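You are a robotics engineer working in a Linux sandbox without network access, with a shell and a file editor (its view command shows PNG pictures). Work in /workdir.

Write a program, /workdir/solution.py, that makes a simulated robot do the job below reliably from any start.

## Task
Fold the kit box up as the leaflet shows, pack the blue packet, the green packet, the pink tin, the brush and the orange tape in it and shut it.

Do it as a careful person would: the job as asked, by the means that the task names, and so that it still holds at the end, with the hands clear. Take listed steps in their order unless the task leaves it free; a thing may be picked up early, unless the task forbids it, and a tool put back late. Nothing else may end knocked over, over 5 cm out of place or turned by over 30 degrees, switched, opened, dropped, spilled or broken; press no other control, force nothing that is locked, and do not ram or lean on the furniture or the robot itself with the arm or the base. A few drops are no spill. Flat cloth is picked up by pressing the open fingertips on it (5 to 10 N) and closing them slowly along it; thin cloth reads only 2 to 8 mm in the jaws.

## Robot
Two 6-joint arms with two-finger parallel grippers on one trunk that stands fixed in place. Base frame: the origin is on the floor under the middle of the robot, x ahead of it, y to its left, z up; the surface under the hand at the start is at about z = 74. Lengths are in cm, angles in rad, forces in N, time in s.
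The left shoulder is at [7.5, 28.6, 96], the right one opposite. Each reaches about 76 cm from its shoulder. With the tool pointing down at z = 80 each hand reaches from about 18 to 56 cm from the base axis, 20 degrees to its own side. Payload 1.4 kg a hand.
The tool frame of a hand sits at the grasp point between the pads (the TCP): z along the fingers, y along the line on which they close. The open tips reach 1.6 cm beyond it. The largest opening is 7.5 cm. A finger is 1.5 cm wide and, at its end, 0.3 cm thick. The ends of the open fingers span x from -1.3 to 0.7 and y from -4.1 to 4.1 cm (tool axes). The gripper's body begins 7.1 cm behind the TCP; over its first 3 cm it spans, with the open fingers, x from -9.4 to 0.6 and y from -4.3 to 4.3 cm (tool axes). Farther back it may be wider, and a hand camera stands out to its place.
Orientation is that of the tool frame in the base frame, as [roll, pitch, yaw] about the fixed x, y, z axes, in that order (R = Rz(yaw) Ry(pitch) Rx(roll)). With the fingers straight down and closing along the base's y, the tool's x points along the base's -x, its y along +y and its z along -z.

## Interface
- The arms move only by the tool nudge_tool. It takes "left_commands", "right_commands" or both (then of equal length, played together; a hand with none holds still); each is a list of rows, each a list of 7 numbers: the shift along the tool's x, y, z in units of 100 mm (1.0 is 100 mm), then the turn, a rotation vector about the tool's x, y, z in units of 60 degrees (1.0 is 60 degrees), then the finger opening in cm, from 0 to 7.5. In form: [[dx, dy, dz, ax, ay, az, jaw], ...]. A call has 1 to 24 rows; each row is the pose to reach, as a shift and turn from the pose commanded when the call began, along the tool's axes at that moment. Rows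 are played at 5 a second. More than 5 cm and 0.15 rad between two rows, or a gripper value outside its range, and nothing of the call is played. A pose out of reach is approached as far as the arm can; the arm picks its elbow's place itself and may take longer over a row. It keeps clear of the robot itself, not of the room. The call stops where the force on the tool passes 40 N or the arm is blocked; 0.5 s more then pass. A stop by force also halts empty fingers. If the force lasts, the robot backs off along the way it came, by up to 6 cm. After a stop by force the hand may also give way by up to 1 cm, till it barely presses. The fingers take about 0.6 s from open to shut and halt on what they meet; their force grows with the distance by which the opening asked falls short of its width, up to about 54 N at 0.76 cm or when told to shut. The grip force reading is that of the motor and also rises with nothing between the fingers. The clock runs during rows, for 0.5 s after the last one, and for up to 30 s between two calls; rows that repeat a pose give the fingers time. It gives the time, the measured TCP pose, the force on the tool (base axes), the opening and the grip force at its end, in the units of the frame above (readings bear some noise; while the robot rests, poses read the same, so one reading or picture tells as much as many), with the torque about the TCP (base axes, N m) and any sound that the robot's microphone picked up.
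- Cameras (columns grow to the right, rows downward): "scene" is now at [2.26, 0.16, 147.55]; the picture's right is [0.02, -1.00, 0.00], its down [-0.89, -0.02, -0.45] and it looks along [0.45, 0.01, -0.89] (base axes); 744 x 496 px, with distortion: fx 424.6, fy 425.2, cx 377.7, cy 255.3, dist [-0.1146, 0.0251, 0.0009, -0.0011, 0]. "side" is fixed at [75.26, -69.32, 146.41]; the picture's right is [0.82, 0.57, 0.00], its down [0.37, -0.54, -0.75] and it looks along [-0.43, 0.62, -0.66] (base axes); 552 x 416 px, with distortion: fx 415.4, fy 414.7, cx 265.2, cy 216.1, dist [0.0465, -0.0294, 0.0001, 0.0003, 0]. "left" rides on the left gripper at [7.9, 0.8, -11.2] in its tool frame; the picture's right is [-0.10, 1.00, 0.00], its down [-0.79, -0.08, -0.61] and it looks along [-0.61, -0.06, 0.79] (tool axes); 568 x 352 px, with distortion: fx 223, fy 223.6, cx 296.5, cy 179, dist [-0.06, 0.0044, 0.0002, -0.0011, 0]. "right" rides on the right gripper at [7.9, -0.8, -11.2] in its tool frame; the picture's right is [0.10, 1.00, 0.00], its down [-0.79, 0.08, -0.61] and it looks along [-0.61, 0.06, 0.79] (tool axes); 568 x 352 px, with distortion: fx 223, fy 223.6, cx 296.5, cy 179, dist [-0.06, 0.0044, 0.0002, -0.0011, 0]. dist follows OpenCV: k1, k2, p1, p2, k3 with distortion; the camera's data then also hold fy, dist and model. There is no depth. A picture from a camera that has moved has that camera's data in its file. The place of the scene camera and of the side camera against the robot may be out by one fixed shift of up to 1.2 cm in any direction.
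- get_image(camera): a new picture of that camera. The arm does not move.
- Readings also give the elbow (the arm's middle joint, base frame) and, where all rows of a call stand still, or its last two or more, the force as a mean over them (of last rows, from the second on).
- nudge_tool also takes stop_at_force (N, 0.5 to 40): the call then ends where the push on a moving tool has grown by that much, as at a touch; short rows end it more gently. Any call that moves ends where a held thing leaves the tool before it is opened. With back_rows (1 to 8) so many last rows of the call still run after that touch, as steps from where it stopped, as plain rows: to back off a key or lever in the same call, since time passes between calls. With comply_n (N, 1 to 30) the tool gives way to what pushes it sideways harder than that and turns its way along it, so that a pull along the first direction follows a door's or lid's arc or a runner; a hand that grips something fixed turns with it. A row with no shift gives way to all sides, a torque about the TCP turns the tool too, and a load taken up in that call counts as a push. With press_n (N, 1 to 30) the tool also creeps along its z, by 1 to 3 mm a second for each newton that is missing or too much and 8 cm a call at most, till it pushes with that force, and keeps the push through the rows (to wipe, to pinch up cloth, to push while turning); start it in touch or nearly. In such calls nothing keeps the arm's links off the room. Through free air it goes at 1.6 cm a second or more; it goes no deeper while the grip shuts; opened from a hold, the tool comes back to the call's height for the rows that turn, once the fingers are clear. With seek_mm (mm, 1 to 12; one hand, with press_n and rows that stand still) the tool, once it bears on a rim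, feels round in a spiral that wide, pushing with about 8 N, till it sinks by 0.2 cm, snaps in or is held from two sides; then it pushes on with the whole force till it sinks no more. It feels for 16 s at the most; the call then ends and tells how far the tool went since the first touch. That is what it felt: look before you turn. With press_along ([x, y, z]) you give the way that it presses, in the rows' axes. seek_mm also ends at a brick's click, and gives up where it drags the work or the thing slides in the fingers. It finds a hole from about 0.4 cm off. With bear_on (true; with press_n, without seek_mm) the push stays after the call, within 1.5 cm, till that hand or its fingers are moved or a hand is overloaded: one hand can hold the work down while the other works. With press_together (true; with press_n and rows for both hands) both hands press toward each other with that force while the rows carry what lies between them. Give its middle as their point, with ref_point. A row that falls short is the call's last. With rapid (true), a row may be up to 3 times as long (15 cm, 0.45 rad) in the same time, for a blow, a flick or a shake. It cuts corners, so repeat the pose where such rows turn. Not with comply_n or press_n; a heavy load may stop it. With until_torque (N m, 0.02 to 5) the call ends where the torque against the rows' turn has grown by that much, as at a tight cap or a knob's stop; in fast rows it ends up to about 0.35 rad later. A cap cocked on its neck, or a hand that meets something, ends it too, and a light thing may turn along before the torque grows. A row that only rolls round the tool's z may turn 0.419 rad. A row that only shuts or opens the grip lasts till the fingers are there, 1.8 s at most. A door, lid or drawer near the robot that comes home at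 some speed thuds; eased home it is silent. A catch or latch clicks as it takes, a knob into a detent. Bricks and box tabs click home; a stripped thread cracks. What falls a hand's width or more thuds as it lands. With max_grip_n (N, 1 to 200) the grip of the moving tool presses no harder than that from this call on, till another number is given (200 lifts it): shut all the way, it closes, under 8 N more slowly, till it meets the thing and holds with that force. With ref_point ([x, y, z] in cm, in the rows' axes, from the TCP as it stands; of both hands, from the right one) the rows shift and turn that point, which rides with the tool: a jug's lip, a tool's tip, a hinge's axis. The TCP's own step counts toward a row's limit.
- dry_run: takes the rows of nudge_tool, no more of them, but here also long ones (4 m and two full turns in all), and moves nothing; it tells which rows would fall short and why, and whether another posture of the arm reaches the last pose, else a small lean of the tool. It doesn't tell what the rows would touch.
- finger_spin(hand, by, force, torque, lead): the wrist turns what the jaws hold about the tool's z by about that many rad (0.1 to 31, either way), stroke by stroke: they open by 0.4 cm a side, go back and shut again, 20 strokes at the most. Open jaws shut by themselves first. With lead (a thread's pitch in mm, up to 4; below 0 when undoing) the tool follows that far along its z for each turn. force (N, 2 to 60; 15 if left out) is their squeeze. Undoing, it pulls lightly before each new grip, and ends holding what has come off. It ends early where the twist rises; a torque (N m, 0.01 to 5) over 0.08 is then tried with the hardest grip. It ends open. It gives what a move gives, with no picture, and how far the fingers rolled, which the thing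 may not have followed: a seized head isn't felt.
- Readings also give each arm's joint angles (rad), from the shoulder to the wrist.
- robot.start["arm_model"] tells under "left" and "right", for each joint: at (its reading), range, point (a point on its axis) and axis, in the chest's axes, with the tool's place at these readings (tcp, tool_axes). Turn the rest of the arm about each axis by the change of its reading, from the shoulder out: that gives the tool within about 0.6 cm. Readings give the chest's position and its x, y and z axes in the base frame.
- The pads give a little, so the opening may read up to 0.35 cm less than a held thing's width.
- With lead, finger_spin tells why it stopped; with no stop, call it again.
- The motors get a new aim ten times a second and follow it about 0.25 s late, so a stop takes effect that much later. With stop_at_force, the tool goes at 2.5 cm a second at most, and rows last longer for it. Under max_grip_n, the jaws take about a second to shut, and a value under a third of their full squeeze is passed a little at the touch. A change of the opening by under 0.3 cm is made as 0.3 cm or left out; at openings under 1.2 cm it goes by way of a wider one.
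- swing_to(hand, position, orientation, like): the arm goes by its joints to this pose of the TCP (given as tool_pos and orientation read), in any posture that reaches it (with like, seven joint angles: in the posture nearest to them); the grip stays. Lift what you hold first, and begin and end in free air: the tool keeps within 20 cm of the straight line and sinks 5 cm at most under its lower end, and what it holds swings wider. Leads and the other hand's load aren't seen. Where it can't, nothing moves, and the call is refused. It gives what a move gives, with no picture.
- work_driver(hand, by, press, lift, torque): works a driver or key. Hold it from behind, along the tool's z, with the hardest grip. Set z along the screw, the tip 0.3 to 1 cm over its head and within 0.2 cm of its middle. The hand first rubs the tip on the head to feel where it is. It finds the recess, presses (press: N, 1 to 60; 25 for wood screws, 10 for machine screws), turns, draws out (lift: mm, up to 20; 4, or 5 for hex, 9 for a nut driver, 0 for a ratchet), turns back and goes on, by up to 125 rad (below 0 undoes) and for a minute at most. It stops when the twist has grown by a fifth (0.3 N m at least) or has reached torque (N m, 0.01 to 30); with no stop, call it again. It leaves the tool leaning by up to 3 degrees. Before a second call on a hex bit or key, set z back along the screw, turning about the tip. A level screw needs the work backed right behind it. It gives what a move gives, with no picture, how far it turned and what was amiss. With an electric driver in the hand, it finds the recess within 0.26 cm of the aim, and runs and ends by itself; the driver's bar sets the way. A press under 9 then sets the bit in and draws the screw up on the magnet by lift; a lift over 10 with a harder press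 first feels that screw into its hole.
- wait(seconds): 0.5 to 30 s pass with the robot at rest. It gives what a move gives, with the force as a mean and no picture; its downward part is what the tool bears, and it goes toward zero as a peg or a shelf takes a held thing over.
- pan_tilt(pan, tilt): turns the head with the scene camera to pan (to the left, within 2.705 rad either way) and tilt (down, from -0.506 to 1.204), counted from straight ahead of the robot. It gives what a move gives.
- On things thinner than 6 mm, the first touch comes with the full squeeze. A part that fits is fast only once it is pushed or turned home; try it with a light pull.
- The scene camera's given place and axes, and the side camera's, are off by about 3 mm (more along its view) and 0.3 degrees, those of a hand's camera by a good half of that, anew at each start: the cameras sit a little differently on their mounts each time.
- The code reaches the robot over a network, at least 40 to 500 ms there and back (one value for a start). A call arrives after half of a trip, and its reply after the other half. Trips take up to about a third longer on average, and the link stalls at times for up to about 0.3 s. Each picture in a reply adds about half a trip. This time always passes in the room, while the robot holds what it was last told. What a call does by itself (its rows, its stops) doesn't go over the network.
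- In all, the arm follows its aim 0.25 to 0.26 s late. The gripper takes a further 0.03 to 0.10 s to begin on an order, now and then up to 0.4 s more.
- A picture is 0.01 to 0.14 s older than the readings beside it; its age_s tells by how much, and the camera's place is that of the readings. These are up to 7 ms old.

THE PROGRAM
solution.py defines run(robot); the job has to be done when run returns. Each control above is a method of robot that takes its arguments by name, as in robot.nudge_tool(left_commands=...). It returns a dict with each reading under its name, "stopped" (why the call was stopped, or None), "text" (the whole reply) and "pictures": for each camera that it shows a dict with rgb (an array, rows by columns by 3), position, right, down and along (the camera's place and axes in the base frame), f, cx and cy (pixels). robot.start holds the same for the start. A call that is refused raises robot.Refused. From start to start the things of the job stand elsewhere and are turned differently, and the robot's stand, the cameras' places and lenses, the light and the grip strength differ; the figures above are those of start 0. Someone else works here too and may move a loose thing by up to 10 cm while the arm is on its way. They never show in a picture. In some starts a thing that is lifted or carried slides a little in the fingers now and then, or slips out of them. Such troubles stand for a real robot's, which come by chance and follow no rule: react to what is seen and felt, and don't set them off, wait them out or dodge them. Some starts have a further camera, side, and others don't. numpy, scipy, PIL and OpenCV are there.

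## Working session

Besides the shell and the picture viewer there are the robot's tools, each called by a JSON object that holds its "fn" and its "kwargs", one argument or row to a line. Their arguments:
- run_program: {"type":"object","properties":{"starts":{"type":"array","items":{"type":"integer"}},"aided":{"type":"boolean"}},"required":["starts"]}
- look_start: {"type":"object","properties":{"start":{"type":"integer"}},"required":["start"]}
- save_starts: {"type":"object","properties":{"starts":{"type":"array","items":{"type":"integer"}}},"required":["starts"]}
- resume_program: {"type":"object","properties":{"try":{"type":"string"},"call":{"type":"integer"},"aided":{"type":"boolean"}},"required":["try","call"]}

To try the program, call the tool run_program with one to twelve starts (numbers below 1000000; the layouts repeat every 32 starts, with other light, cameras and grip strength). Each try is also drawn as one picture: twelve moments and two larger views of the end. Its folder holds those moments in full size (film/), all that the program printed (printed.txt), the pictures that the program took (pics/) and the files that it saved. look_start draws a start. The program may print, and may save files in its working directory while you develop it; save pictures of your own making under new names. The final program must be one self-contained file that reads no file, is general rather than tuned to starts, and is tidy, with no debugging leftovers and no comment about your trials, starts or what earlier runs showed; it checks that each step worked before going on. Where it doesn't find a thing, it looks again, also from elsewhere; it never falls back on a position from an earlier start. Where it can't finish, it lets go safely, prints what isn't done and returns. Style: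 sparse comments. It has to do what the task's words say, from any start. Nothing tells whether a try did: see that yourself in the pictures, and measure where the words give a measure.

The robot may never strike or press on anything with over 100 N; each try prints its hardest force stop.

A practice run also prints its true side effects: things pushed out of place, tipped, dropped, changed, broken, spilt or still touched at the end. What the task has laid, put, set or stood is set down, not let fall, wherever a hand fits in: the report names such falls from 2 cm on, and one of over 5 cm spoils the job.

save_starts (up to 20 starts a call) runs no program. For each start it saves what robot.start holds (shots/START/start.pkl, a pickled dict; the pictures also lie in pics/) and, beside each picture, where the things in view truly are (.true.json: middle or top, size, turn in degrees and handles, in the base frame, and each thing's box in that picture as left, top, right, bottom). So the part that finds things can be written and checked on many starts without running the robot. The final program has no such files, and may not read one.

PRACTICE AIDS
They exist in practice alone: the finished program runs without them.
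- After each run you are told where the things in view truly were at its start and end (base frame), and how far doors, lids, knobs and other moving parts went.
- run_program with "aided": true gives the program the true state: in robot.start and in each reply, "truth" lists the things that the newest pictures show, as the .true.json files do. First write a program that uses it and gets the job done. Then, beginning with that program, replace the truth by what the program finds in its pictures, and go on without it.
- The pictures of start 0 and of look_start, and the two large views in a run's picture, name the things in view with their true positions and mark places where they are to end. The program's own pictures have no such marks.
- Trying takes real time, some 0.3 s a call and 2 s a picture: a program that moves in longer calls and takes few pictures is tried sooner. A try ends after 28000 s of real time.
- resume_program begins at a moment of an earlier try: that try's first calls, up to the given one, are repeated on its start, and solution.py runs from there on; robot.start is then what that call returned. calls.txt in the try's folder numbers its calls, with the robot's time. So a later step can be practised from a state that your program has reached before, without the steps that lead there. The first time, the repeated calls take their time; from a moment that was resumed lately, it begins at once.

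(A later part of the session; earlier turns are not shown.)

```bash
cd /workdir; wc -l src/*.py; cat mk.sh; cat src/g_strokes.py
```

```text
    90 src/a_base.py
   134 src/b_reach.py
   126 src/c_arm.py
    94 src/d_box.py
   167 src/d_room.py
   174 src/d_view.py
   215 src/e_rig.py
   204 src/f_eyes.py
   320 src/g_strokes.py
   372 src/h_fold.py
   159 src/i_pack.py
   104 src/j_shut.py
   109 src/x_aid.py
    39 src/x_eyes.py
    19 src/x_main.py
  2326 total
#!/bin/bash
cd /workdir/src; cat a_base.py b_reach.py c_arm.py d_box.py d_view.py d_room.py e_rig.py f_eyes.py g_strokes.py h_fold.py i_pack.py j_shut.py x_aid.py ${1:-x_main.py} > ../solution.py; cd ..; python3 -c "import solution"

# ---------------------------------------------------------------- strokes, in the box frame

CREASE = 35.                                             # N cm that a long crease resists with
SPAN = {'side': 7., 'wing': 3.5, 'flap': 5., 'inne': 2.4}


def free_edge(box, name):
    """The middle of a panel's free edge, and the panel's slope against the table in degrees."""
    panel, (R, t) = PANELS[name], panel_frames(box.angle)[name]
    out = R @ panel.out
    return R @ (panel.crease + panel.length * panel.out) + t, wrap(np.arctan2(out[2], out @ panel.out) / DEG - 130, 360) + 130


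def heading(slope):
    return along(np.cos(slope * DEG), EY) + along(np.sin(slope * DEG), EZ)


def rolled(panel, roll, rock, flip):
    """The tool with its pads along a crease: rolled about it from upright, and rocked in the pads' plane."""
    return spin(panel.axis, roll * DEG) @ spin(panel.out, rock * DEG) @ frame(-EZ, along(flip, panel.axis))


def stations(name, coarse):
    span = SPAN[name[:4]]
    return np.linspace(-span, span, 3 if coarse else 5), (1, -1), np.arange(-36, 37, 12 if coarse else 6)


def pinch_stroke(box, name, coarse=False):
    """One fingertip presses down and slides into the crease, so the other clamps the edge and takes it up as the hand rolls."""
    panel, (edge, slope) = PANELS[name], free_edge(box, name)
    t, flip, rock, top = grid(*stations(name, coarse), [32] if coarse else (26, 32, 37, 42))
    span = (panel.length + .7 * (name == 'inner')) * np.cos(slope * DEG)
    crease = vec(*edge[:2], CARD) - span * panel.out + along(t, panel.axis)

    def at(roll, jaw, behind, press=0., moment=0., pull=0., lift=0.):
        R, press, wide = rolled(panel, roll, rock, flip), along(press + 0 * t, EZ), max(jaw, span + .3)
        corner = turned(R, along(.65 * np.clip(-8 * R[:, 2, 0], -1, 1), EX) + along(flip * (wide / 2 + .1), EY))
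        return key(crease - behind * panel.out - corner + lift * EZ, R, jaw, -press - along(pull, panel.out), moment * panel.axis - cross(corner, press + along(np.minimum(pull, 0), panel.out)))

    jaw = min(7.5, span + (1.8 if name == 'inner' else 1.5))
    keys = [at(-3, jaw, jaw - span - .7, lift=lift) for lift in (6, 1, 0)] + [at(-3, jaw, jaw - span - .7, 27, -3 * jaw)]
    ask, half = span - (.4 if name == 'inner' else 1.3 if slope < 7 else 2.2), 7 + top / 2
    for roll, press, moment, pull in ((-3, 28, -3 * span, 3), (2, 28, 10, 4), (7, 28, 25, 3), (14, 27, 40, 0),
                                      (half, 30 - .2 * half, 40, -.18 * half), (top, 30 - .2 * top, 45, -.18 * top)):
        keys.append(at(roll, ask, .3, press, moment, pull))
    return Stroke(keys, abs(t) / 100 + abs(rock) / 25 + (42 - top) / 14, top=top)


def capture_keys(box, name, t, flip, rock, lean):
    """Waypoints that bring a raised panel between the pads; and how deep it then lies."""
    panel, (edge, slope) = PANELS[name], free_edge(box, name)
    R, tilt = rolled(panel, -lean, rock, flip), spin(panel.axis, -lean * DEG)
    corner = .65 * abs(np.sin(rock * DEG))
    hover = .45 * (edge[2] > 1.7)
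    depth = np.minimum(3., (edge[2] - hover - .3 * np.sin(lean * DEG)) / np.cos(lean * DEG) - corner)
    skew_angle = np.clip(90 - lean - slope, -20, 65)
    jaw = np.minimum(7.5, (depth + corner) * np.tan(abs(skew_angle) * DEG) + 2.4)
    outer = edge + along(t, panel.axis) - along(depth, tilt @ EZ)
    touch = -3. * EZ * (not hover)

    def at(opening, gap, force=0 * EZ, lift=0.):
        return key(outer + gap * panel.out - along(opening / 2, tilt @ panel.out) + along(lift, tilt @ EZ), R, opening, force)

    return [at(jaw, 1.1, lift=depth + 2.5), at(jaw, 1.1, touch), at(jaw, -.2, touch), at(jaw - 1.8, -.2, touch)], depth, skew_angle


def capture_cost(depth, skew_angle, rock):
    return np.exp((skew_angle - 46) / 6) + np.exp((1.1 - depth) * 2.5) + abs(rock) / 60


def roll_stroke(box, name, coarse=False):
    """Take a panel by its faces and roll it far over, so that it springs back to about upright."""
    panel, slope = PANELS[name], free_edge(box, name)[1]
    leans = np.minimum(coarse[:1] if coarse else (0, 8, 16, 24, 32, 40), max(0., 88 - slope))
    t, flip, rock, lean, top = grid(*stations(name, coarse), leans, (28,) if name == 'flap' else coarse[1:] if coarse else (30, 40, 48, 55, 61))
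    keys, depth, skew_angle = capture_keys(box, name, t, flip, rock, lean)

    def at(roll, lift, load=1., jaw=0., back=0.):
        out = spin(panel.axis, roll * DEG) @ EZ
        offset = along(panel.length - depth + back, out) + lift * EZ
        force = -3 * load * EZ
        return key(panel.crease + along(t, panel.axis) + offset, rolled(panel, roll, rock, flip), jaw, force,
                   load * CREASE * panel.axis - cross(offset, force))

    keys += [at(-lean, .6, .8), at(top / 3 - lean / 2, .6), at(top * .7, .4), at(top, 0), at(top / 2, .2, .5),
             at(0 * top, .2, 0), at(0 * top, .2, 0, 3.), at(0 * top, 0, 0, 3., depth + 1.5)]
    risk = capture_cost(depth, skew_angle, rock)
    return Stroke(keys, risk + (top.max() - top) / 4, risk=risk, top=top + 90)


def flatten_stroke(box, name, coarse=False):
    """The back of the shut fingers bears on an upright panel's edge and lays it flat onto its parent."""
    panel, start = PANELS[name], box.angle[name]
    t, flip, rock = grid(*stations(name, coarse))

    def at(angle, down, inward, gap=0., lift=0.):
        Q = rotv(panel.axis * angle * DEG)
        if angle < 110:
            tip = Q @ (panel.length * panel.out - CARD / 2 * EZ) + .6 * panel.out - .9 * EZ
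        else:
            tip = Q @ ((panel.length - .9) * panel.out - CARD / 2 * EZ) + .3 * panel.out
        tip = panel.crease + tip + along(t, panel.axis) + along(lift + .5 * abs(np.sin(rock * DEG)), EZ) + gap * panel.out
        return key(tip, rolled(panel, 0, rock, flip), 0., -down * EZ - inward * panel.out)

    most = 20 if 'side' in name else 13
    keys = [at(start, 0, 0, 1, 5), at(start, 0, 0, 1), at(start, 0, 0), at(95, .3, 1.2), at(115, 1.2, 2.5), at(135, 4, 3.5),
            at(147, .65 * most, 4), at(160, most, 3), at(175, most, 2), at(150, 5, 1.5), at(115, 1, 1), at(88, 0, 0), at(88, 0, 0, .5, 5)]
    return Stroke(keys[::2] if coarse else keys, cost=abs(t) / 100 + abs(rock) / 30)


def folding_strokes(box, name):
    """Coarse versions of what it takes to stand a panel up."""
    def at(angle):
        later = Box(box.pose)
        later.angle = {**box.angle, name: max(angle, box.angle[name])}
        return later
    first = [pinch_stroke(box, name, True), roll_stroke(at(24), name, (20, 30))] if box.angle[name] < 45 else []
    return first + [roll_stroke(at(50), name, (16, 36))]


def ear_stroke(box, name, coarse=False):
    """Take an ear of an upright side from above and turn it in."""
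    panel, start = PANELS[name], box.angle[name]
    outward = np.sign(panel.crease[0]) * EX
    reach, flip, rock, end = grid((3.9, 4.5), (1, -1), (-14, -7, 0, 7, 14), [162 if start > -10 else 100] if coarse else (65, 100, 130, 150, 162, 170))

    def at(angle, side=88., jaw=0., lift=0.):
        R, t = panel_frames({**box.angle, panel.parent: side})[panel.parent]
        Q = R @ spin(panel.axis, (angle + 0 * reach) * DEG)
        tip = R @ panel.crease + t + turned(Q, along(reach, panel.out)) + (lift + .5) * EZ
        return key(tip, Q @ spin(EZ, rock * DEG) @ frame(-outward, along(flip, panel.out)), jaw)

    side = (box.angle[panel.parent] + 88) / 2
    keys = [at(start, side, 4., 5.), at(start, side, 4.)] + [at(start + (end - start) * k / 4) for k in range(5)]
    rest = np.maximum(sprung(end), start)
    keys += [at((end + rest) / 2), at(rest, 94), at(rest, 92, 2.5), at(rest, 92, 2.5, 5.)]
    return Stroke(keys, abs(rock) / 30 + (170 - end) / 8 + 4.5 - reach, panel.out[1], top=end)


def hold_stroke(box, press, near):
    """Press the shut fingers on a panel that lies flat."""
    frames = panel_frames(box.angle)
    spots = [(u, v, CARD) for name, vs in (('front', [-12]), ('base', [-5, 0, 3, 5.5]), ('back', [11.7]), ('lid', [17, 22]))
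             for v in vs for u in (-5, 0, 5) if frames[name][0][2, 2] > .995]
    spots, R = np.array(spots), leanings(30, 15, 12)
    i, j = (a.astype(int) for a in grid(range(len(spots)), range(len(R))))
    tip, R = spots[i], R[j]
    keys = [key(tip + 7 * EZ, R), key(tip + EZ, R), key(tip, R, 0, -press * EZ)]
    return Stroke(keys, cost=norm(tip - near) / 10 + 4 * (1 + R[:, 2, 2]) + (abs(tip[:, 1]) > 9) * press / 8)


def wall_point(front, slope, reach):
    """A point on the inner wall's outer face, given the front wall's and the inner wall's slopes."""
    hinge = PANELS['front'].crease + 5.05 * heading(180 - front) + .7 * heading(180 - (front + slope) / 2)
    return hinge + reach * heading(180 - slope) - CARD / 2 * heading(90 - slope)


def raise_stroke(box, coarse=False):
    """Slip the fingers down the inner wall and past its crease, bend the crease beyond it, and stand the front wall up."""
    panel, lying = PANELS['front'], box.angle['front']
    leans = np.minimum((42,) if coarse else (38, 45, 52), 95 - free_edge(box, 'inner')[1])
    t, flip, rock, lean = grid(*stations('inner', coarse), leans)
    keys, depth, skew_angle = capture_keys(box, 'inner', t, flip, rock, lean)
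    deep, slant = .25 + .65 * abs(np.sin(rock * DEG)), heading(90 + lean)

    def at(front, slope, force=0 * EZ, moment=0., jaw=0., reach=deep):
        tip = panel.crease + 5.05 * heading(180 - front) + along(reach, heading(180 - slope)) + along(t, panel.axis)
        return key(tip, rolled(panel, slope - 90 + 0 * t, rock, flip), jaw, force, moment * CREASE * panel.axis)

    keys += [at(lying, 90 - lean, jaw=1.6, reach=5.62 - depth), at(lying, 90 - lean, -2 * EZ, 0, 1., 2.4), at(0, 90 - lean, -2 * EZ - 5 * slant, 0, .9)]
    keys += [at(0, 90 - lean / 2, -6 * EZ, 1), at(0, 93, -6 * EZ, 1), at(30, 108, EY, .8), at(62, 120, 3.5 * EY, .4), at(92, 134, vec(0, 7, -2))]
    keys += [at(55, 100), at(55, 100, jaw=3.), at(55, 100, jaw=3., reach=7.5)]
    risk = capture_cost(depth, skew_angle, rock)
    return Stroke(keys, risk, -1, risk=risk)


def tuck_stroke(box, coarse=False):
    """One fingertip rolls the inner wall over the ears while the other backs the front wall; then both squeeze."""
    panel, front, slope = PANELS['inner'], box.angle['front'], free_edge(box, 'inner')[1]
    t, flip, rock = grid((-1.5, 0, 1.5), (1, -1), np.arange(-24, 25, 12 if coarse else 6))

    def at(front, slope, lean, jaw=None, inward=0., down=0., gap=0., lift=0.):
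        tip = wall_point(front, slope, 4.1)
        closing = heading(lean)
        jaw = jaw or (tip[1] + 9.3 + 3 * np.cos(front * DEG)) / closing[1]
        middle = tip - gap * heading(90 - slope) - (jaw / 2 + .15 * (slope < 200)) * closing + lift * EZ
        force = vec(0, inward, -down)
        return key(middle + along(t, panel.axis), rolled(panel, -lean, rock, flip), jaw, force, cross(tip - middle, force))

    def backing(front, lean, jaw, inward=0., gap=0., lift=0.):
        outer = PANELS['front'].crease + 5.05 * heading(180 - front) + .9 * heading(lean - 90) - (.5 + gap) * EY
        return key(outer + jaw / 2 * heading(lean) + lift * EZ + along(t, panel.axis), rolled(panel, -lean, rock, flip), jaw, inward * EY)

    later = [(86, 175, 18, None, 0, 7), (87, 195, 16, None, -1, 9), (88, 215, 12, None, 0, 9), (89, 235, 7, None, 1, 7), (90, 252, 3, None, 1, 4)]
    if slope - front < 60:
        keys = [at(front, slope, 28, 5.2, gap=gap, lift=lift) for gap, lift in ((2, 5), (2, 0), (0, 0))]
        keys += [at(front + (84 - front) * k, slope + (150 - slope) * k, 28 - 6 * k, 5.2, 2.5 * k ** .5, 4 * k ** 3) for k in (.25, .5, .75, 1)]
    else:
        slope += 87 - front
        span = wall_point(87, slope, 4.1) - .8 * heading(90 - slope) - vec(0, -9.6, 4.4)
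        lean = max(12., np.arctan2(span[2], span[1]) / DEG)
        keys = [backing(front, 12, 7.5, 0, 1.3, lift) for lift in (7, 0)]
        keys += [backing(front + (87 - front) * k, 12 + (lean - 12) * k, 7.5, 3 * k) for k in (0, 1 / 3, 2 / 3, 1)] + [backing(87, lean, norm(span), 3)]
        keys += [at(87, min(slope + 15, 200), (lean + 16) / 2, None, 1, 3), at(87, 207, 15, None, 1, 7)]
        later = later[2:]
    end = key(vec(0, -8.8, 1.4) + along(t, panel.axis), rolled(panel, 0 * t, rock, flip), 0.)
    keys += [at(*row) for row in later] + [end, key(end[0] + 7 * EZ, end[1], 2.6)]
    return Stroke(keys, abs(t) / 5 + abs(rock) / 20, -1)


def handle_keys(box, name, coarse=False):
    """Alternatives for taking an upright wall from above."""
    panel = PANELS[name]
    t, flip, rock = grid(np.linspace(-5, 5, 3), (1, -1), np.arange(-30, 31, 15))
    slope = 90. if name == 'front' else (box.angle[name] + 88) / 2
    out = spin(panel.axis, slope * DEG) @ panel.out
    return panel.crease + along(t, panel.axis) + 2.8 * out - (name == 'front') * .35 * panel.out, rolled(panel, slope - 90, rock, flip), rock


def lid_point(back, slope, reach, inward=0., across=0.):
    """A point so far along the lid from its hinge and so far from its middle plane."""
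    return (PANELS['back'].crease + 5.05 * heading(back) + along(reach, heading(slope)) + along(inward, heading(slope + 90))
            + along(across, EX))


def lid_end(box):
    return lid_point(box.angle['back'], box.angle['back'] + box.angle['lid'], 17.35)


def scoop(lean, turn=0.):
    """The tool leans back from the lid, with the fingers' straight edge toward it."""
    return spin(EX, -lean * DEG) @ spin(EZ, turn * DEG) @ frame(-EZ, -EY)


def lift_stroke(box):
    """Take a wing lightly, so that it can turn between the pads, and lift the lid with it."""
    side, reach, first, last, top = grid((1, -1), (7.5, 9.5), (-15, 0), (0, 10, 20, 30), (66, 76, 86))
    back, slope = box.angle['back'], box.angle['back'] + box.angle['lid']
    tilt = side * (np.where(side > 0, box.angle['wing+'], box.angle['wing-']) - 90)

    def at(share, load=0., jaw=0., away=0.):
        angle = slope + (top - slope) * share
        R = spin(EX, (first + (last - first) * share) * DEG) @ frame(-EZ, EY)
        tip = lid_point(back + .9 * (angle - slope), angle, reach, 2.2, 9.7 * side - 2.2 * np.sin(tilt * DEG))
        return key(tip - away * R[:, :, 2], R, jaw, load * (lid_point(0, angle, .8, 1) - lid_point(0, angle, 0)))

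    keys = [at(0, 0, 3., 5), at(0, 0, 3.), at(0)] + [at(k, 2 + 1.5 * k) for k in (.2, .4, .6, .8, 1)]
    keys += [at(.7, 1), at(.4), at(.4, 0, 3.), at(.4, 0, 3., 6)]
    return Stroke(keys, (86 - top) / 8 + np.exp((top - last - 62) / 4) + abs(first) / 30, 1, top=top)


def push_stroke(box):
    """The shut fingers reach under the lid's end and push it over, till it is two thirds shut."""
    t, first_lean, last_turn, last_lean = grid((-5, 0, 5), (25, 32, 40), (-80, -55, -30, 0, 30, 55, 80), (15, 25, 35))
    first = vec(box.angle['back'], box.angle['lid'])
    upright = vec(118, 0) + max(29, first[1]) * vec(-1, 1)
    depth = np.clip((lid_end(box)[2] - 1.8) / np.cos(first_lean * DEG), 1.5, 3.5)

    def at(back, lid, push=0., down=0., gap=0., lift=0.):
        slope = back + lid
        share = np.clip((slope - 45) / 100, 0, 1)
        lean = first_lean + (last_lean - first_lean) * share
        deep = depth + (5.5 - depth) * min(1., 1.5 * share) + max(0., slope - 118) / 10
        R = scoop(lean, last_turn * share)
        under = lid_point(back, slope, 17.35, -.15, t) + along(deep, R[:, :, 2])
        corner = np.where((slope < 90 - lean)[:, None], under, lid_point(back, slope, 17.35 - deep, -.15, t))
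        tip = corner - along(.65 * np.clip(4 * R[:, :, 0] @ heading(slope + 90), -1, 1), R[:, :, 0])
        inward = -heading(slope) * np.clip((115 - slope) / 30, 0, 3) * (push > 0)
        return key(tip + gap * EY + lift * EZ, R, 0., push * heading(slope + 90) + inward - down * EZ)

    keys = [at(*first, gap=5, lift=6), at(*first, gap=5), at(*first, .1)]
    keys += [at(*(first + (upright - first) * k), 1.5 + k) for k in (.2, .4, .6, .8, 1)] + [at(*upright, 2.4)]
    keys += [at(89, 46, 2.5, .5), at(89, 58, 2.5, 1), at(89, 58, gap=5, lift=4)]
    return Stroke(keys, abs(t) / 20 + abs(last_turn) / 120 + (40 - first_lean) / 15 + (35 - last_lean) / 60, 1)


def clasp_stroke(box):
    """In step with the push: hold the front wall, then lean out of the flap's way, still backing the wall, and leave."""
    t, flip, rock = grid((-5, 0, 5), (1, -1), np.arange(-20, 21, 10))
    R = rolled(PANELS['front'], 0 * t, rock, flip)
    tip = vec(0, -8.8, 2.8) + along(t, EX)
    keys = [key(tip + 6 * EZ, R, 3.), key(tip, R, 3.), key(tip, R)] + [key(tip, R, 0, -12 * EZ, -50 * EX)] * 5
    lean = spin(EX, 30 * DEG)
    tip, R = vec(0, -9.1, 3.3) + along(t, EX) + 1.05 * lean @ EY, lean @ R
    keys += [key(tip, R, 2.1)] * 2 + [key(tip + 4 * lean @ EZ - EY, R, 2.1), key(tip + 5 * EZ - 7 * EY, R, 2.1)]
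    return Stroke(keys, abs(t) / 15 + abs(rock) / 20, -1)


def cap_stroke(start, flap):
    """The open fingers straddle the lid's end: one bends the flap in behind the front wall, the other presses the lid home."""
    t, flip, rock, jaw = grid((-5, 0, 5), (1, -1), np.arange(-24, 25, 8), (4.4, 5.))
    rest, reach, taken = min(flap, 90.), 3.15, max(64., start + 2)

    def astride(touch, end, lean, force, lift):
        middle = touch + along(end * jaw / 2, heading(lean)) + along(.65 * abs(np.sin(rock * DEG)) + lift, EZ)
        return key(middle + along(t, EX), rolled(PANELS['front'], -lean, rock, flip), jaw, force, cross(touch - middle, force))

    def bending(lid, flap, down=2., lift=0.):
        slope, normal = 88 + lid, heading(178 + lid + flap)
        lean = np.arcsin(reach * np.sin(flap * DEG) / jaw) / DEG + slope - 180
        touch = lid_point(88, slope, 17.35) + reach * heading(slope + flap) - CARD / 2 * normal
        return astride(touch, 1, lean, (flap - rest) * .45 / reach * normal - down * EZ, lift)

    def pressing(lid, lean, down, lift=0.):
        return astride(lid_point(88, 88 + lid, 14, -CARD / 2), -1, lean + 0 * t, -down * EZ, lift)

    keys = [bending(start, rest, 0, 5), bending(start, rest, 0, 2), bending(taken, rest)]
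    keys += [bending(taken + (70 - taken) * k, rest + (108 - rest) * k, 1.) for k in (1 / 3, 2 / 3, 1)] + [bending(76, 106), bending(81, 101)]
    keys += [pressing(86, 12, 6), pressing(92, -5, 16), pressing(92, -5, 0), pressing(92, -5, 0, 7)]
    return Stroke(keys, abs(t) / 15 + abs(rock) / 20, -1)


def prop_stroke():
    """The shut fingers stand on the table against the back wall."""
    t, flip, rock, lean = grid((-4, 0, 4), (1, -1), np.arange(-24, 25, 8), (12, 19))
    R = rolled(PANELS['front'], lean, rock, flip)
    tip = along(t, EX) + 9.7 * EY + along(.65 * abs(np.sin(rock * DEG)), EZ)
    keys = [key(tip + vec(0, 4, 9), R), key(tip + vec(0, 2.5, 1), R), key(tip + .7 * EZ, R), key(tip, R, 0, -18 * EZ)]
    return Stroke(keys + [key(tip, R), key(tip + vec(0, 3, 8), R)], abs(t) / 15 + abs(rock) / 20, 1)
```

```bash
cd /workdir; cat src/h_fold.py
```

```text
# ---------------------------------------------------------------- folding

SIDES, WINGS, EARS = ['side+', 'side-'], ['wing+', 'wing-'], ['back ear+', 'back ear-', 'front ear+', 'front ear-']


class Folder(Eyes):
    """Folds the blank up into an open box."""

    def plan(self, stroke, skip=(), others=None, hands=HANDS, paired=False):
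        return self.choose(stroke.moved(*placement(self.box.pose)), self.obstacles(skip), others, hands, paired and others is not None)

    def approach(self, make, skip=(), plan=None, others=None, hands=HANDS):
        """Go to a stroke's first waypoint and look from there; gives its waypoints as the box then lies."""
        for attempt in range(3):
            plan = plan or self.plan(make(), skip, others, hands)
            if plan.margin < -.6:
                raise Cramped('no posture for the stroke')
            self.begin(plan)
            before = self.box.rims(), self.box.pose.copy()
            self.look(plan.hand)
            if norm(self.box.world(self.box.rims()) - self.box.world(*before)).max() < 1.5:
                return plan, self.again(plan, make())
            plan = None
        raise Trouble('the box keeps moving')

    def again(self, plan, stroke):
        return stroke.moved(*placement(self.box.pose)).keys(plan.index)

    def ease(self, strokes, poses):
        """For each pose of the box: the margin that the best alternative of the hardest stroke has."""
        R, t = spin(EZ, poses[:, 2])[:, None, None], np.c_[poses[:, :2], np.full(len(poses), TABLE)][:, None, None]
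        worst = np.full(len(poses), 9.)
        for s in strokes:
            tip, tool, force, best = turned(R, s.tip) + t, R @ s.R, turned(R, s.force), np.full(len(poses), -9.)
            jaw = np.broadcast_to(s.jaw, tip.shape[:-1])
            for side in {1, -1} - {-np.sign(s.end[0] * np.cos(self.box.pose[2]))}:
                q, spare, forearm = posture(side, tip, tool)
                *aim, twist = strained(tip, tool, force)
                margin = np.minimum.reduce([spare - 1, posture(side, *aim)[1] - 1, (.24 - twist) * 40]).min(2)
                margin = np.minimum(margin, np.minimum(2 * floor_gap(tip, tool, jaw).min(2) + 1, (1.3 - abs(np.diff(q, axis=2)).max((2, 3))) * 6))
                margin = np.minimum(margin, self.room.footing(tip, tool, jaw, force))
                k = margin > -3
                balls = covering(tip[k], tool[k], jaw[k], forearm[k])
                margin[k] = np.minimum(margin[k], np.minimum(2 * plate_gap(balls) - .8, self.room.gap(balls)).min(1, initial=9))
                best = np.maximum(best, margin.max(1))
            worst = np.minimum(worst, best)
        return worst

    def contents(self):
        return [name for name, pose in self.room.items.items() if (abs(self.box.local(pose * vec(1, 1, 0))[:2]) < (10, 9)).all()]

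    def handles(self):
        return [n for n in ('side+', 'side-', 'front') if self.box.angle[n] > 55 and (n != 'front' or self.tucked)]

    def suit(self, *strokes):
        """Slide the box to where the strokes can be played, unless they can where it is."""
        for attempt in range(3):
            cramped, self.cramped = self.cramped, False
            here = -9. if cramped else self.ease(strokes, self.box.pose[None])[0]
            if here > .6 - .3 * attempt:
                return
            steps = np.array(grid(np.arange(-12, 13, 2), np.arange(-9, 10, 3), np.arange(-24, 25, 8) * DEG if self.handles() else [0])).T
            poses, rims, contents = self.box.pose + steps, self.box.rims(), self.contents()
            poise, room = np.array([(self.room.poise(points, pose, contents), self.room.fit(points, contents))
                                    for pose in poses for points in [self.box.world(rims, pose)]]).T
            way = norm(steps * vec(1, 1, 20))
            allowed = (poise >= 0) & (room >= min(0., room[way.argmin()])) | (way == 0)
            keep, room = np.argsort(way + 1e3 * ~allowed)[:min(260, allowed.sum())], np.minimum(room, poise + 1)
            ease = self.ease(strokes, poses[keep])
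            astray = np.hypot(poses[keep, 1] + 2 * np.cos(poses[keep, 2]), 20 * wrap(poses[keep, 2], np.pi))
            cost = np.exp(1.5 - ease) + way[keep] / 16 + astray / 20 + .5 * np.exp(-room[keep])
            i = (cost * np.where(way[keep] < 3, 1 + 99 * cramped, 1 + cramped * self.random.random(len(keep)))).argmin()
            if ease[i] < here + .3:
                return
            self.release()
            self.slide(poses[keep[i]])

    def slide(self, goal):
        start, (R1, t1) = self.box.pose.copy(), placement(goal)

        def stroke():
            R0, t0 = placement(self.box.pose)
            if self.handles():
                tip, R, rock = (np.concatenate(a) for a in zip(*[handle_keys(self.box, n) for n in self.handles()]))
                jaw, shut, cost, press, drag = 4., 0., abs(rock) / 30, 0 * EZ, 0 * EZ
            else:
                tools = leanings(20, 20, 8)
                u, v, j = grid((-4, 0, 4), (2, 7), range(len(tools)))
                tip, R = np.c_[u, v, 0 * u + CARD], tools[j.astype(int)]
                jaw = shut = 6.
                cost, press = 30 * abs(R[:, 2, 1]) + abs(u) / 4 + abs(v - 7) / 5, -6 * EZ
                drag = 3.3 * R0.T @ unit(t1 - t0 + 1e-6)
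            end, Q = (tip @ R1.T + t1 - t0) @ R0, R0.T @ R1 @ R
            return Stroke([key(tip + 6 * EZ, R, jaw), key(tip, R, jaw), key(tip, R, shut, press + drag), key(end, Q, shut, press + drag),
                           key(end, Q, shut, press), key(end, Q, jaw), key(end + 6 * EZ, Q, jaw)], cost)

        plan, keys = self.approach(stroke, skip=['side+', 'side-', 'front ear+', 'front ear-'] + family('front') if self.handles() else NAMES)
        self.move(plan.arm, keys[:2])
        if self.handles() and self.grip(plan.arm, 0) < .08:
            raise Trouble('missed the wall')
        self.move(plan.arm, keys[2:3], step=1.5)
        bias = self.settle(plan.arm, keys[3], np.zeros(3), vec(3, 3, 0))
        self.move(plan.arm, [key(keys[4][0] + bias / 3, *keys[4][1:])] + keys[5:], step=1.5)
        old, riding = Box(self.box.pose), {name: self.room.items.pop(name) for name in self.contents()}
        self.box.pose = np.array(goal)
        self.look(plan.hand, 4)
        for name, pose in riding.items():
            self.room.items.setdefault(name, vec(*self.box.world(old.local(pose * vec(1, 1, 0)))[:2], pose[2] + self.box.pose[2] - old.pose[2]))
        self.log('slide', plan, start, goal)

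    def pinch(self, name):
        self.release()
        plan, keys = self.approach(lambda: pinch_stroke(self.box, name), family(name))
        arm, out, before = plan.arm, placement(self.box.pose)[0] @ PANELS[name].out, free_edge(self.box, name)[1]
        self.move(arm, keys[:2])
        self.move(arm, keys[2:4] + [key(*keys[4][:2], keys[3][2], *keys[4][3:])], step=1.)
        self.grip(arm, keys[4][2], 21, hold=3)
        held = arm.width, arm.squeeze
        self.move(arm, keys[5:], step=.4)
        end = arm.width, arm.squeeze
        tip, R = arm.planned()
        self.move(arm, [key(tip, R, arm.jaw, -3 * EZ)], hold=0)
        self.move(arm, [key(tip + .9 * out + .5 * EZ, R, min(7.5, arm.width + 2.2))], max_grip_n=200)
        self.move(arm, [key(tip + 2.5 * EZ + out, R, 7.5), key(keys[0][0] + EZ, keys[0][1], 7.5)])
        bent = 'top' if name == 'inner' else name
        self.expect(name, self.box.angle[name] + 1, 4)
        self.expect(bent, self.box.angle[bent] + 11, 9)
        self.look(plan.hand)
        self.log('pinch', plan, name, plan.stroke.top, vec(*held, *end))
        if free_edge(self.box, name)[1] < before + 4:
            self.failures.append(plan)

    def capture(self, arm, keys):
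        self.move(arm, keys[:2])
        self.move(arm, keys[2:4], step=1.)
        self.grip(arm, 0)
        self.move(arm, keys[4:5], step=1.)
        if arm.width < .08:
            raise Trouble('the panel is not between the fingers')

    def roll(self, name, plan):
        plan, keys = self.approach(lambda: roll_stroke(self.box, name), family(name), plan)
        self.capture(plan.arm, keys)
        self.move(plan.arm, keys[5:8], step=1.5)
        held = plan.arm.width
        self.move(plan.arm, keys[8:])
        self.expect(name, max(self.box.angle[name], sprung(plan.stroke.top[0])))
        self.look(plan.hand)
        self.log('roll', plan, name, plan.stroke.top, held)

    def flatten(self, name):
        self.suit(flatten_stroke(self.box, name, True))
        plan, keys = self.held(lambda: flatten_stroke(self.box, name), family(name), 16, PANELS[name].crease * EY)
        self.move(plan.arm, keys[:2])
        self.move(plan.arm, keys[2:9], step=1.)
        self.move(plan.arm, keys[9:])
        for each in family(name):
            self.expect(each, *((89, 5) if each == name else (-20, 20)))
        self.look(plan.hand)
        self.log('flatten', plan, name)

    def recover(self):
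        for attempt in range(3):
            for arm in sorted(self.arms.values(), key=lambda arm: arm.jaw + arm.width, reverse=True):
                self.withdraw(arm)
            try:
                return self.review()
            except (Trouble, self.robot.Refused) as trouble:
                print(f'standing back: {trouble}')

    def persist(self, what, done, step, tries, names=()):
        """Repeat a step until it shows as done."""
        self.failures = []
        for attempt in range(tries):
            if done():
                return
            self.cramped |= self.room.poise(self.box.world(self.box.rims()), self.box.pose, self.contents()) < -1.5
            try:
                step()
            except (Trouble, self.robot.Refused) as trouble:
                print(f'{what}: {trouble}')
                self.failures += [self.last] * bool(self.last)
                self.doubt.update(dict.fromkeys(names, 20.))
                self.recover()
                self.cramped = isinstance(trouble, Cramped)
                self.log('review', None)
        if not done():
            raise Trouble(what + ' is not done')

    def fold(self, name, enough=56):
        def step():
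            self.suit(*folding_strokes(self.box, name))
            plan = self.plan(roll_stroke(self.box, name), family(name)) if self.box.angle[name] > 6 else None
            if plan and plan.margin > -.3 and (plan.stroke.risk[0] < 3 or self.box.angle[name] > 30):
                self.roll(name, plan)
            else:
                self.pinch(name)
        self.persist('folding the ' + name, lambda: self.box.angle[name] > enough, step, 12, [name])

    def partners(self, make, skip, hold, around=(), paired=False):
        """The plans for a stroke and for holding the box with the other hand meanwhile."""
        pairs = []
        for hand in HANDS:
            work = self.plan(make(), skip, hands=[hand])
            if work.margin > -.6:
                pairs.append((work, self.plan(hold(), around, work.balls(), [OTHER[hand]], paired)))
                if pairs[-1][1].margin < 1:
                    work = self.plan(make(), skip, pairs[-1][1].balls(), [hand], paired)
                    pairs.append((work, self.plan(hold(), around, work.balls(), [OTHER[hand]], paired)))
        pairs = [p for p in pairs if min(p[0].margin, p[1].margin) > -.6]
        if not pairs:
            raise Cramped('no postures for both hands')
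        return min(pairs, key=lambda p: p[0].score + p[1].score)

    def bring(self, plan, make):
        """Like approach, but the other hand stays where it is."""
        if plan.margin < -.6:
            raise Cramped('no posture for the stroke')
        self.last = plan
        self.travel(plan.arm, plan.keys[0])
        self.look(plan.hand)
        return plan, self.again(plan, make())

    def held(self, make, skip, press, near):
        """Press the box down with one hand and bring the other to the start of a stroke."""
        def hold():
            return hold_stroke(self.box, press, near)
        work, holder = self.partners(make, skip, hold)
        if holder.arm.force[2] > 1 - press or arm_gap(work.balls(), holder.arm.balls()).min() < 3:
            self.release()
            holder, keys = self.approach(hold, (), holder, work.balls(), [holder.hand])
            self.move(holder.arm, keys)
        return self.bring(work, make)

    def release(self):
        for arm in self.arms.values():
            if arm.force[2] < -1 and arm.jaw == 0 and arm.planned()[0][2] < TABLE + 4:
                tip, R = arm.planned()
                if arm.width > .08:
                    self.move(arm, [key(tip, R)])
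                    self.grip(arm, 3.)
                self.move(arm, [key(tip, R, arm.jaw), key(vec(*tip[:2], TABLE + 7.5), R, arm.jaw)])

    def fold_ear(self, name, enough=79):
        def step():
            if self.cramped or self.ease([ear_stroke(self.box, name, True)], self.box.pose[None])[0] < 0:
                self.suit(ear_stroke(self.box, name, True))
            plan, keys = self.held(lambda: ear_stroke(self.box, name), family(PANELS[name].parent), 9, -1.2 * PANELS[name].crease[1] * EY)
            self.move(plan.arm, keys[:2])
            if self.grip(plan.arm, 0) < .08:
                raise Trouble('missed the ear')
            self.move(plan.arm, keys[2:7])
            held = plan.arm.width
            self.move(plan.arm, keys[7:])
            self.expect(name, max(self.box.angle[name], sprung(plan.stroke.top[0])))
            self.look(plan.hand)
            self.log('ear', plan, name, plan.stroke.top, held)
        self.persist('folding the ' + name, lambda: self.box.angle[name] > enough, step, 6, [name])

    def raise_front(self):
        plan, keys = self.held(lambda: raise_stroke(self.box), family('front'), 16, 8 * EY)
        self.move(plan.arm, keys[:2])
        self.move(plan.arm, keys[2:7], step=1.)
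        if self.grip(plan.arm, 0) < .08:
            raise Trouble('the inner wall is not between the fingers')
        self.move(plan.arm, keys[7:12], step=1.5)
        self.move(plan.arm, keys[12:])
        for name, angle, doubt in (('front', 45, 5), ('top', 46, 4), ('inner', 2, 3)):
            self.expect(name, angle, doubt)
        self.look(plan.hand)
        self.log('raise', plan)

    def tuck(self):
        plan, keys = self.held(lambda: tuck_stroke(self.box), family('front') + EARS[2:], 16, 8 * EY)
        arm, bias, v = plan.arm, 0., placement(self.box.pose)[0][:, 1]
        self.move(arm, keys[:2])
        self.move(arm, keys[2:5])
        for tip, *rest in keys[5:7]:
            for again in range(3):
                self.move(arm, [key(tip + bias * v, *rest)], step=1.)
                miss = (tip - arm.pose()[0]) @ v
                if abs(miss) < .2:
                    break
                bias = np.clip(bias + miss, -1.5, 1.5)
        self.heard = ''
        self.move(arm, [key(tip + bias * v, *rest) for tip, *rest in keys[7:13]], step=1., hold=6, max_grip_n=200)
        self.log('tuck', plan, bias, self.box.local(arm.pose()[0]), arm.width, arm.squeeze)
        self.seat(plan, *keys[12][:2])
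        clicked = 'click' in self.heard
        self.move(arm, [key(arm.pose()[0], keys[12][1])])
        self.grip(arm, 2.7 if clicked else 7.5)
        self.move(arm, [key(keys[12][0] + (7 if clicked else 9) * EZ, keys[12][1], arm.jaw)])
        for name, latched, loose in (('front', 90, 50), ('top', 80, 42), ('inner', 100, 55)):
            self.expect(name, *((latched, 6) if clicked else (loose, 15)))
        self.look(plan.hand)
        self.tucked = self.box.angle['front'] > 78 and free_edge(self.box, 'inner')[0][2] < 1.5
        self.log('tucked', plan, clicked, self.tucked)
        if self.tucked:
            for name in family('front') + SIDES + EARS[2:]:
                self.expect(name, {'top': 80., 'inner': 100.}.get(name, 90.), FIXED)

    def seat(self, plan, foot, R):
        """Rock the squeezed wall till its tabs slide over the floor; then stroke them down into their slots."""
        arm, u = plan.arm, placement(self.box.pose)[0][:, 0]
        tip = arm.pose()[0]
        for rocking in range(7):
            if arm.width > 1.15:
                self.move(arm, [key(tip, R, 0, up * EZ, moment * u) for moment, up in ((110, 3), (-90, -5), (0, 0))], step=.5)
                self.log('rock', plan, arm.width)
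        for squeeze in (9, 12, 7, 12):
            if 'click' in self.heard or not .5 < arm.width < 1.5:
                return
            self.move(arm, [key(arm.pose()[0], R)])
            self.grip(arm, 1.7)
            self.move(arm, [key(foot + 1.8 * EZ, R, 1.7)])
            self.grip(arm, 0, squeeze, hold=5)
            self.move(arm, [key(foot, R, 0, -(4 + 1.3 * squeeze) * EZ)], step=1., hold=4)
            self.log('stroke', plan, squeeze, arm.width, self.box.local(arm.pose()[0]), arm.felt())

    def fold_front(self):
        def step():
            if self.cramped:
                self.suit(tuck_stroke(self.box, True), *[raise_stroke(self.box, True)] * int(self.box.angle['front'] < 30))
            if self.box.angle['front'] > 30:
                return self.tuck()
            if free_edge(self.box, 'inner')[1] < 10:
                return self.pinch('inner')
            self.raise_front()
        self.persist('rolling the front wall over', lambda: self.tucked, step, 14, family('front'))
        self.release()

    def crease(self, name):
        """Stand a panel up and press its crease, so that it stays upright."""
        def step():
            self.fold(name)
            self.flatten(name)
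            self.pressed.add(name)
        self.persist('creasing the ' + name, lambda: name in self.pressed and self.box.angle[name] > 82, step, 4, family(name))

    def fold_up(self):
        def easiest(names):
            return sorted(names, key=lambda name: -self.ease(folding_strokes(self.box, name), self.box.pose[None])[0])

        def sides():
            for name in easiest(SIDES):
                self.fold(name)

        def flat():
            for name in SIDES:
                self.crease(name)

        def ears():
            def step():
                self.suit(pinch_stroke(self.box, 'inner', True))
                self.pinch('inner')
            self.persist('lifting the inner wall', lambda: free_edge(self.box, 'inner')[1] > 12, step, 9)
            self.suit(*[ear_stroke(self.box, name, True) for name in EARS])
            for name in EARS:
                self.fold_ear(name)

        def flaps():
            for name in easiest(WINGS):
                self.fold(name)
            self.fold('flap', 48)

        def wings():
            for name in WINGS:
                self.crease(name)
            self.release()

        return [('sides', sides), ('flat', flat), ('ears', ears), ('front', self.fold_front), ('flaps', flaps), ('wings', wings)]
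```

```bash
cd /workdir; cat /tmp/p2b.py; cat /tmp/sub.py; cat /tmp/lg.sh
```

```text
def sighted(job, arm):
    view = job.view(arm.name); R0, C0 = view.R.copy(), view.C.copy(); x = np.zeros(6)
    angles = job.box.angles(); T = job.robot.angles()
    for i, n in enumerate(NAMES): angles[0, i] = T.get(n, angles[0, i])
    for reach in (14, 10, 7, 5, 4, 3, 3):
        view.R, view.C = rotv(x[3:]) @ R0, C0 + x[:3]
        o = Outline(view, job.box.pose, angles); off, cl = o.offsets(reach); p, n = o.point[0], o.normal[0]
        J = -np.c_[n, cross(p - view.C, n)]; s = np.hypot(o.scale[0], .04); step = np.zeros(6); K = np.diag(vec(1, 1, 1, .04, .04, .04) ** -2.)
        for w in (reach, reach / 2):
            W = np.clip(cl, 0, 1.5) * (cl > .15) / (1 + ((off - J @ step) / s / w) ** 2) ** 2 / s ** 2 * .4
            step = np.linalg.solve(K + J.T @ (J * W[:, None]), J.T @ (W * off) - K @ x)
        x += step
    tip, R = arm.pose(); Q = rotv(x[3:])
    return Q @ (tip - C0) + C0 + x[:3], Q @ R


def raise_stroke(box, coarse=False):
    panel, lying = PANELS['front'], box.angle['front']
    leans = np.minimum((42,) if coarse else (30, 38, 45), 95 - free_edge(box, 'inner')[1])
    t, flip, rock, lean = grid(*stations('inner', coarse), leans)
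    keys, depth, skew_angle = capture_keys(box, 'inner', t, flip, rock, lean)

    def at(front, slope, force=0 * EZ, moment=0., jaw=0., reach=5.62 - depth):
        offset = along(reach, heading(180 - slope))
        tip = panel.crease + 5.05 * heading(180 - front) + offset + along(t, panel.axis)
        return key(tip, rolled(panel, slope - 90 + 0 * t, rock, flip), jaw, force, moment * CREASE * panel.axis - cross(offset, force))

    push = vec(0, 9, -1.5)
    keys += [at(lying, 90 - lean), at(0, 90 - lean, push, .5), at(0, 90 - lean / 2, push, .8), at(0, 90, push, .8), at(0, 105, push, .8), at(30, 108, EY, .8), at(62, 120, 3.5 * EY, .4), at(92, 134, vec(0, 7, -2))]
    keys += [at(55, 100), at(55, 100, jaw=3.), at(55, 100, jaw=3., reach=7.5)]
    risk = capture_cost(depth, skew_angle, rock)
    return Stroke(keys, risk, -1, risk=risk)


class Trial(Dev, Job):
    def raise_front(self):
        plan, keys = self.held(lambda: raise_stroke(self.box), family("front"), 18, 8 * EY)
        self.capture(plan.arm, keys)
        self.move(plan.arm, keys[5:12], step=1.)
        self.move(plan.arm, keys[12:])

    verbose = False

    def tell(self, arm, k):
        out = []; R0 = placement(self.box.pose)[0]
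        for tip, R in (k[:2], arm.pose(), sighted(self, arm)):
            Rl = R0.T @ R; out += [self.box.local(tip)[1:].round(2).tolist(), '%.0f' % (np.arctan2(-Rl[2, 2], Rl[1, 2]) / DEG)]
        T = self.robot.angles()
        print(self.robot.n, 'f/t/i %.0f %.0f %.0f' % (T['front'], T['top'], T['inner']), *out, 'w %.2f sq %.0f' % (arm.width, arm.squeeze), 'F', (R0.T @ arm.felt())[1:])

    def move(self, arm, keys, step=2., **options):
        if not self.verbose: return super().move(arm, keys, step, **options)
        for k in keys:
            super().move(arm, [k], step, **options); self.tell(arm, k)

    def held(self, *a):
        r = super().held(*a)
        self.verbose = self.box.angle['front'] < 30
        print('z', placement(self.box.pose)[0].T @ r[1][0][1][:, 2], 'x', placement(self.box.pose)[0].T @ r[1][0][1][:, 0], self.box.local(r[1][0][0]))
        return r


def run(robot):
    job = at_look(Trial, robot, '089_start15', 424, SIDES)
    try:
        job.raise_front(); job.verbose = False
    except Exception:
        import traceback; print(traceback.format_exc()[-300:])
def sub(path, old, new, count=1):
    s = open(path).read()
    assert old in s, (path, old)
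    open(path, 'w').write(s.replace(old, new, count))
H, G, B, M, E, D, C = ['/workdir/src/' + f for f in ('h_fold.py', 'g_strokes.py', 'b_reach.py', 'x_main.py', 'e_rig.py', 'd_box.py', 'c_arm.py')]
#!/bin/bash
grep -v '^    [0-9]* stopped' runs/$1/log.txt | sed -e 's/ (the readings are from after the stop); the commanded pose is now the measured one//; s/; the commanded pose is now the measured one//; s/the force on the tool passed its limit at//; s/  */ /g; s/\[ /[/g; s/\. / /g' | cut -c1-${2:-170}
```

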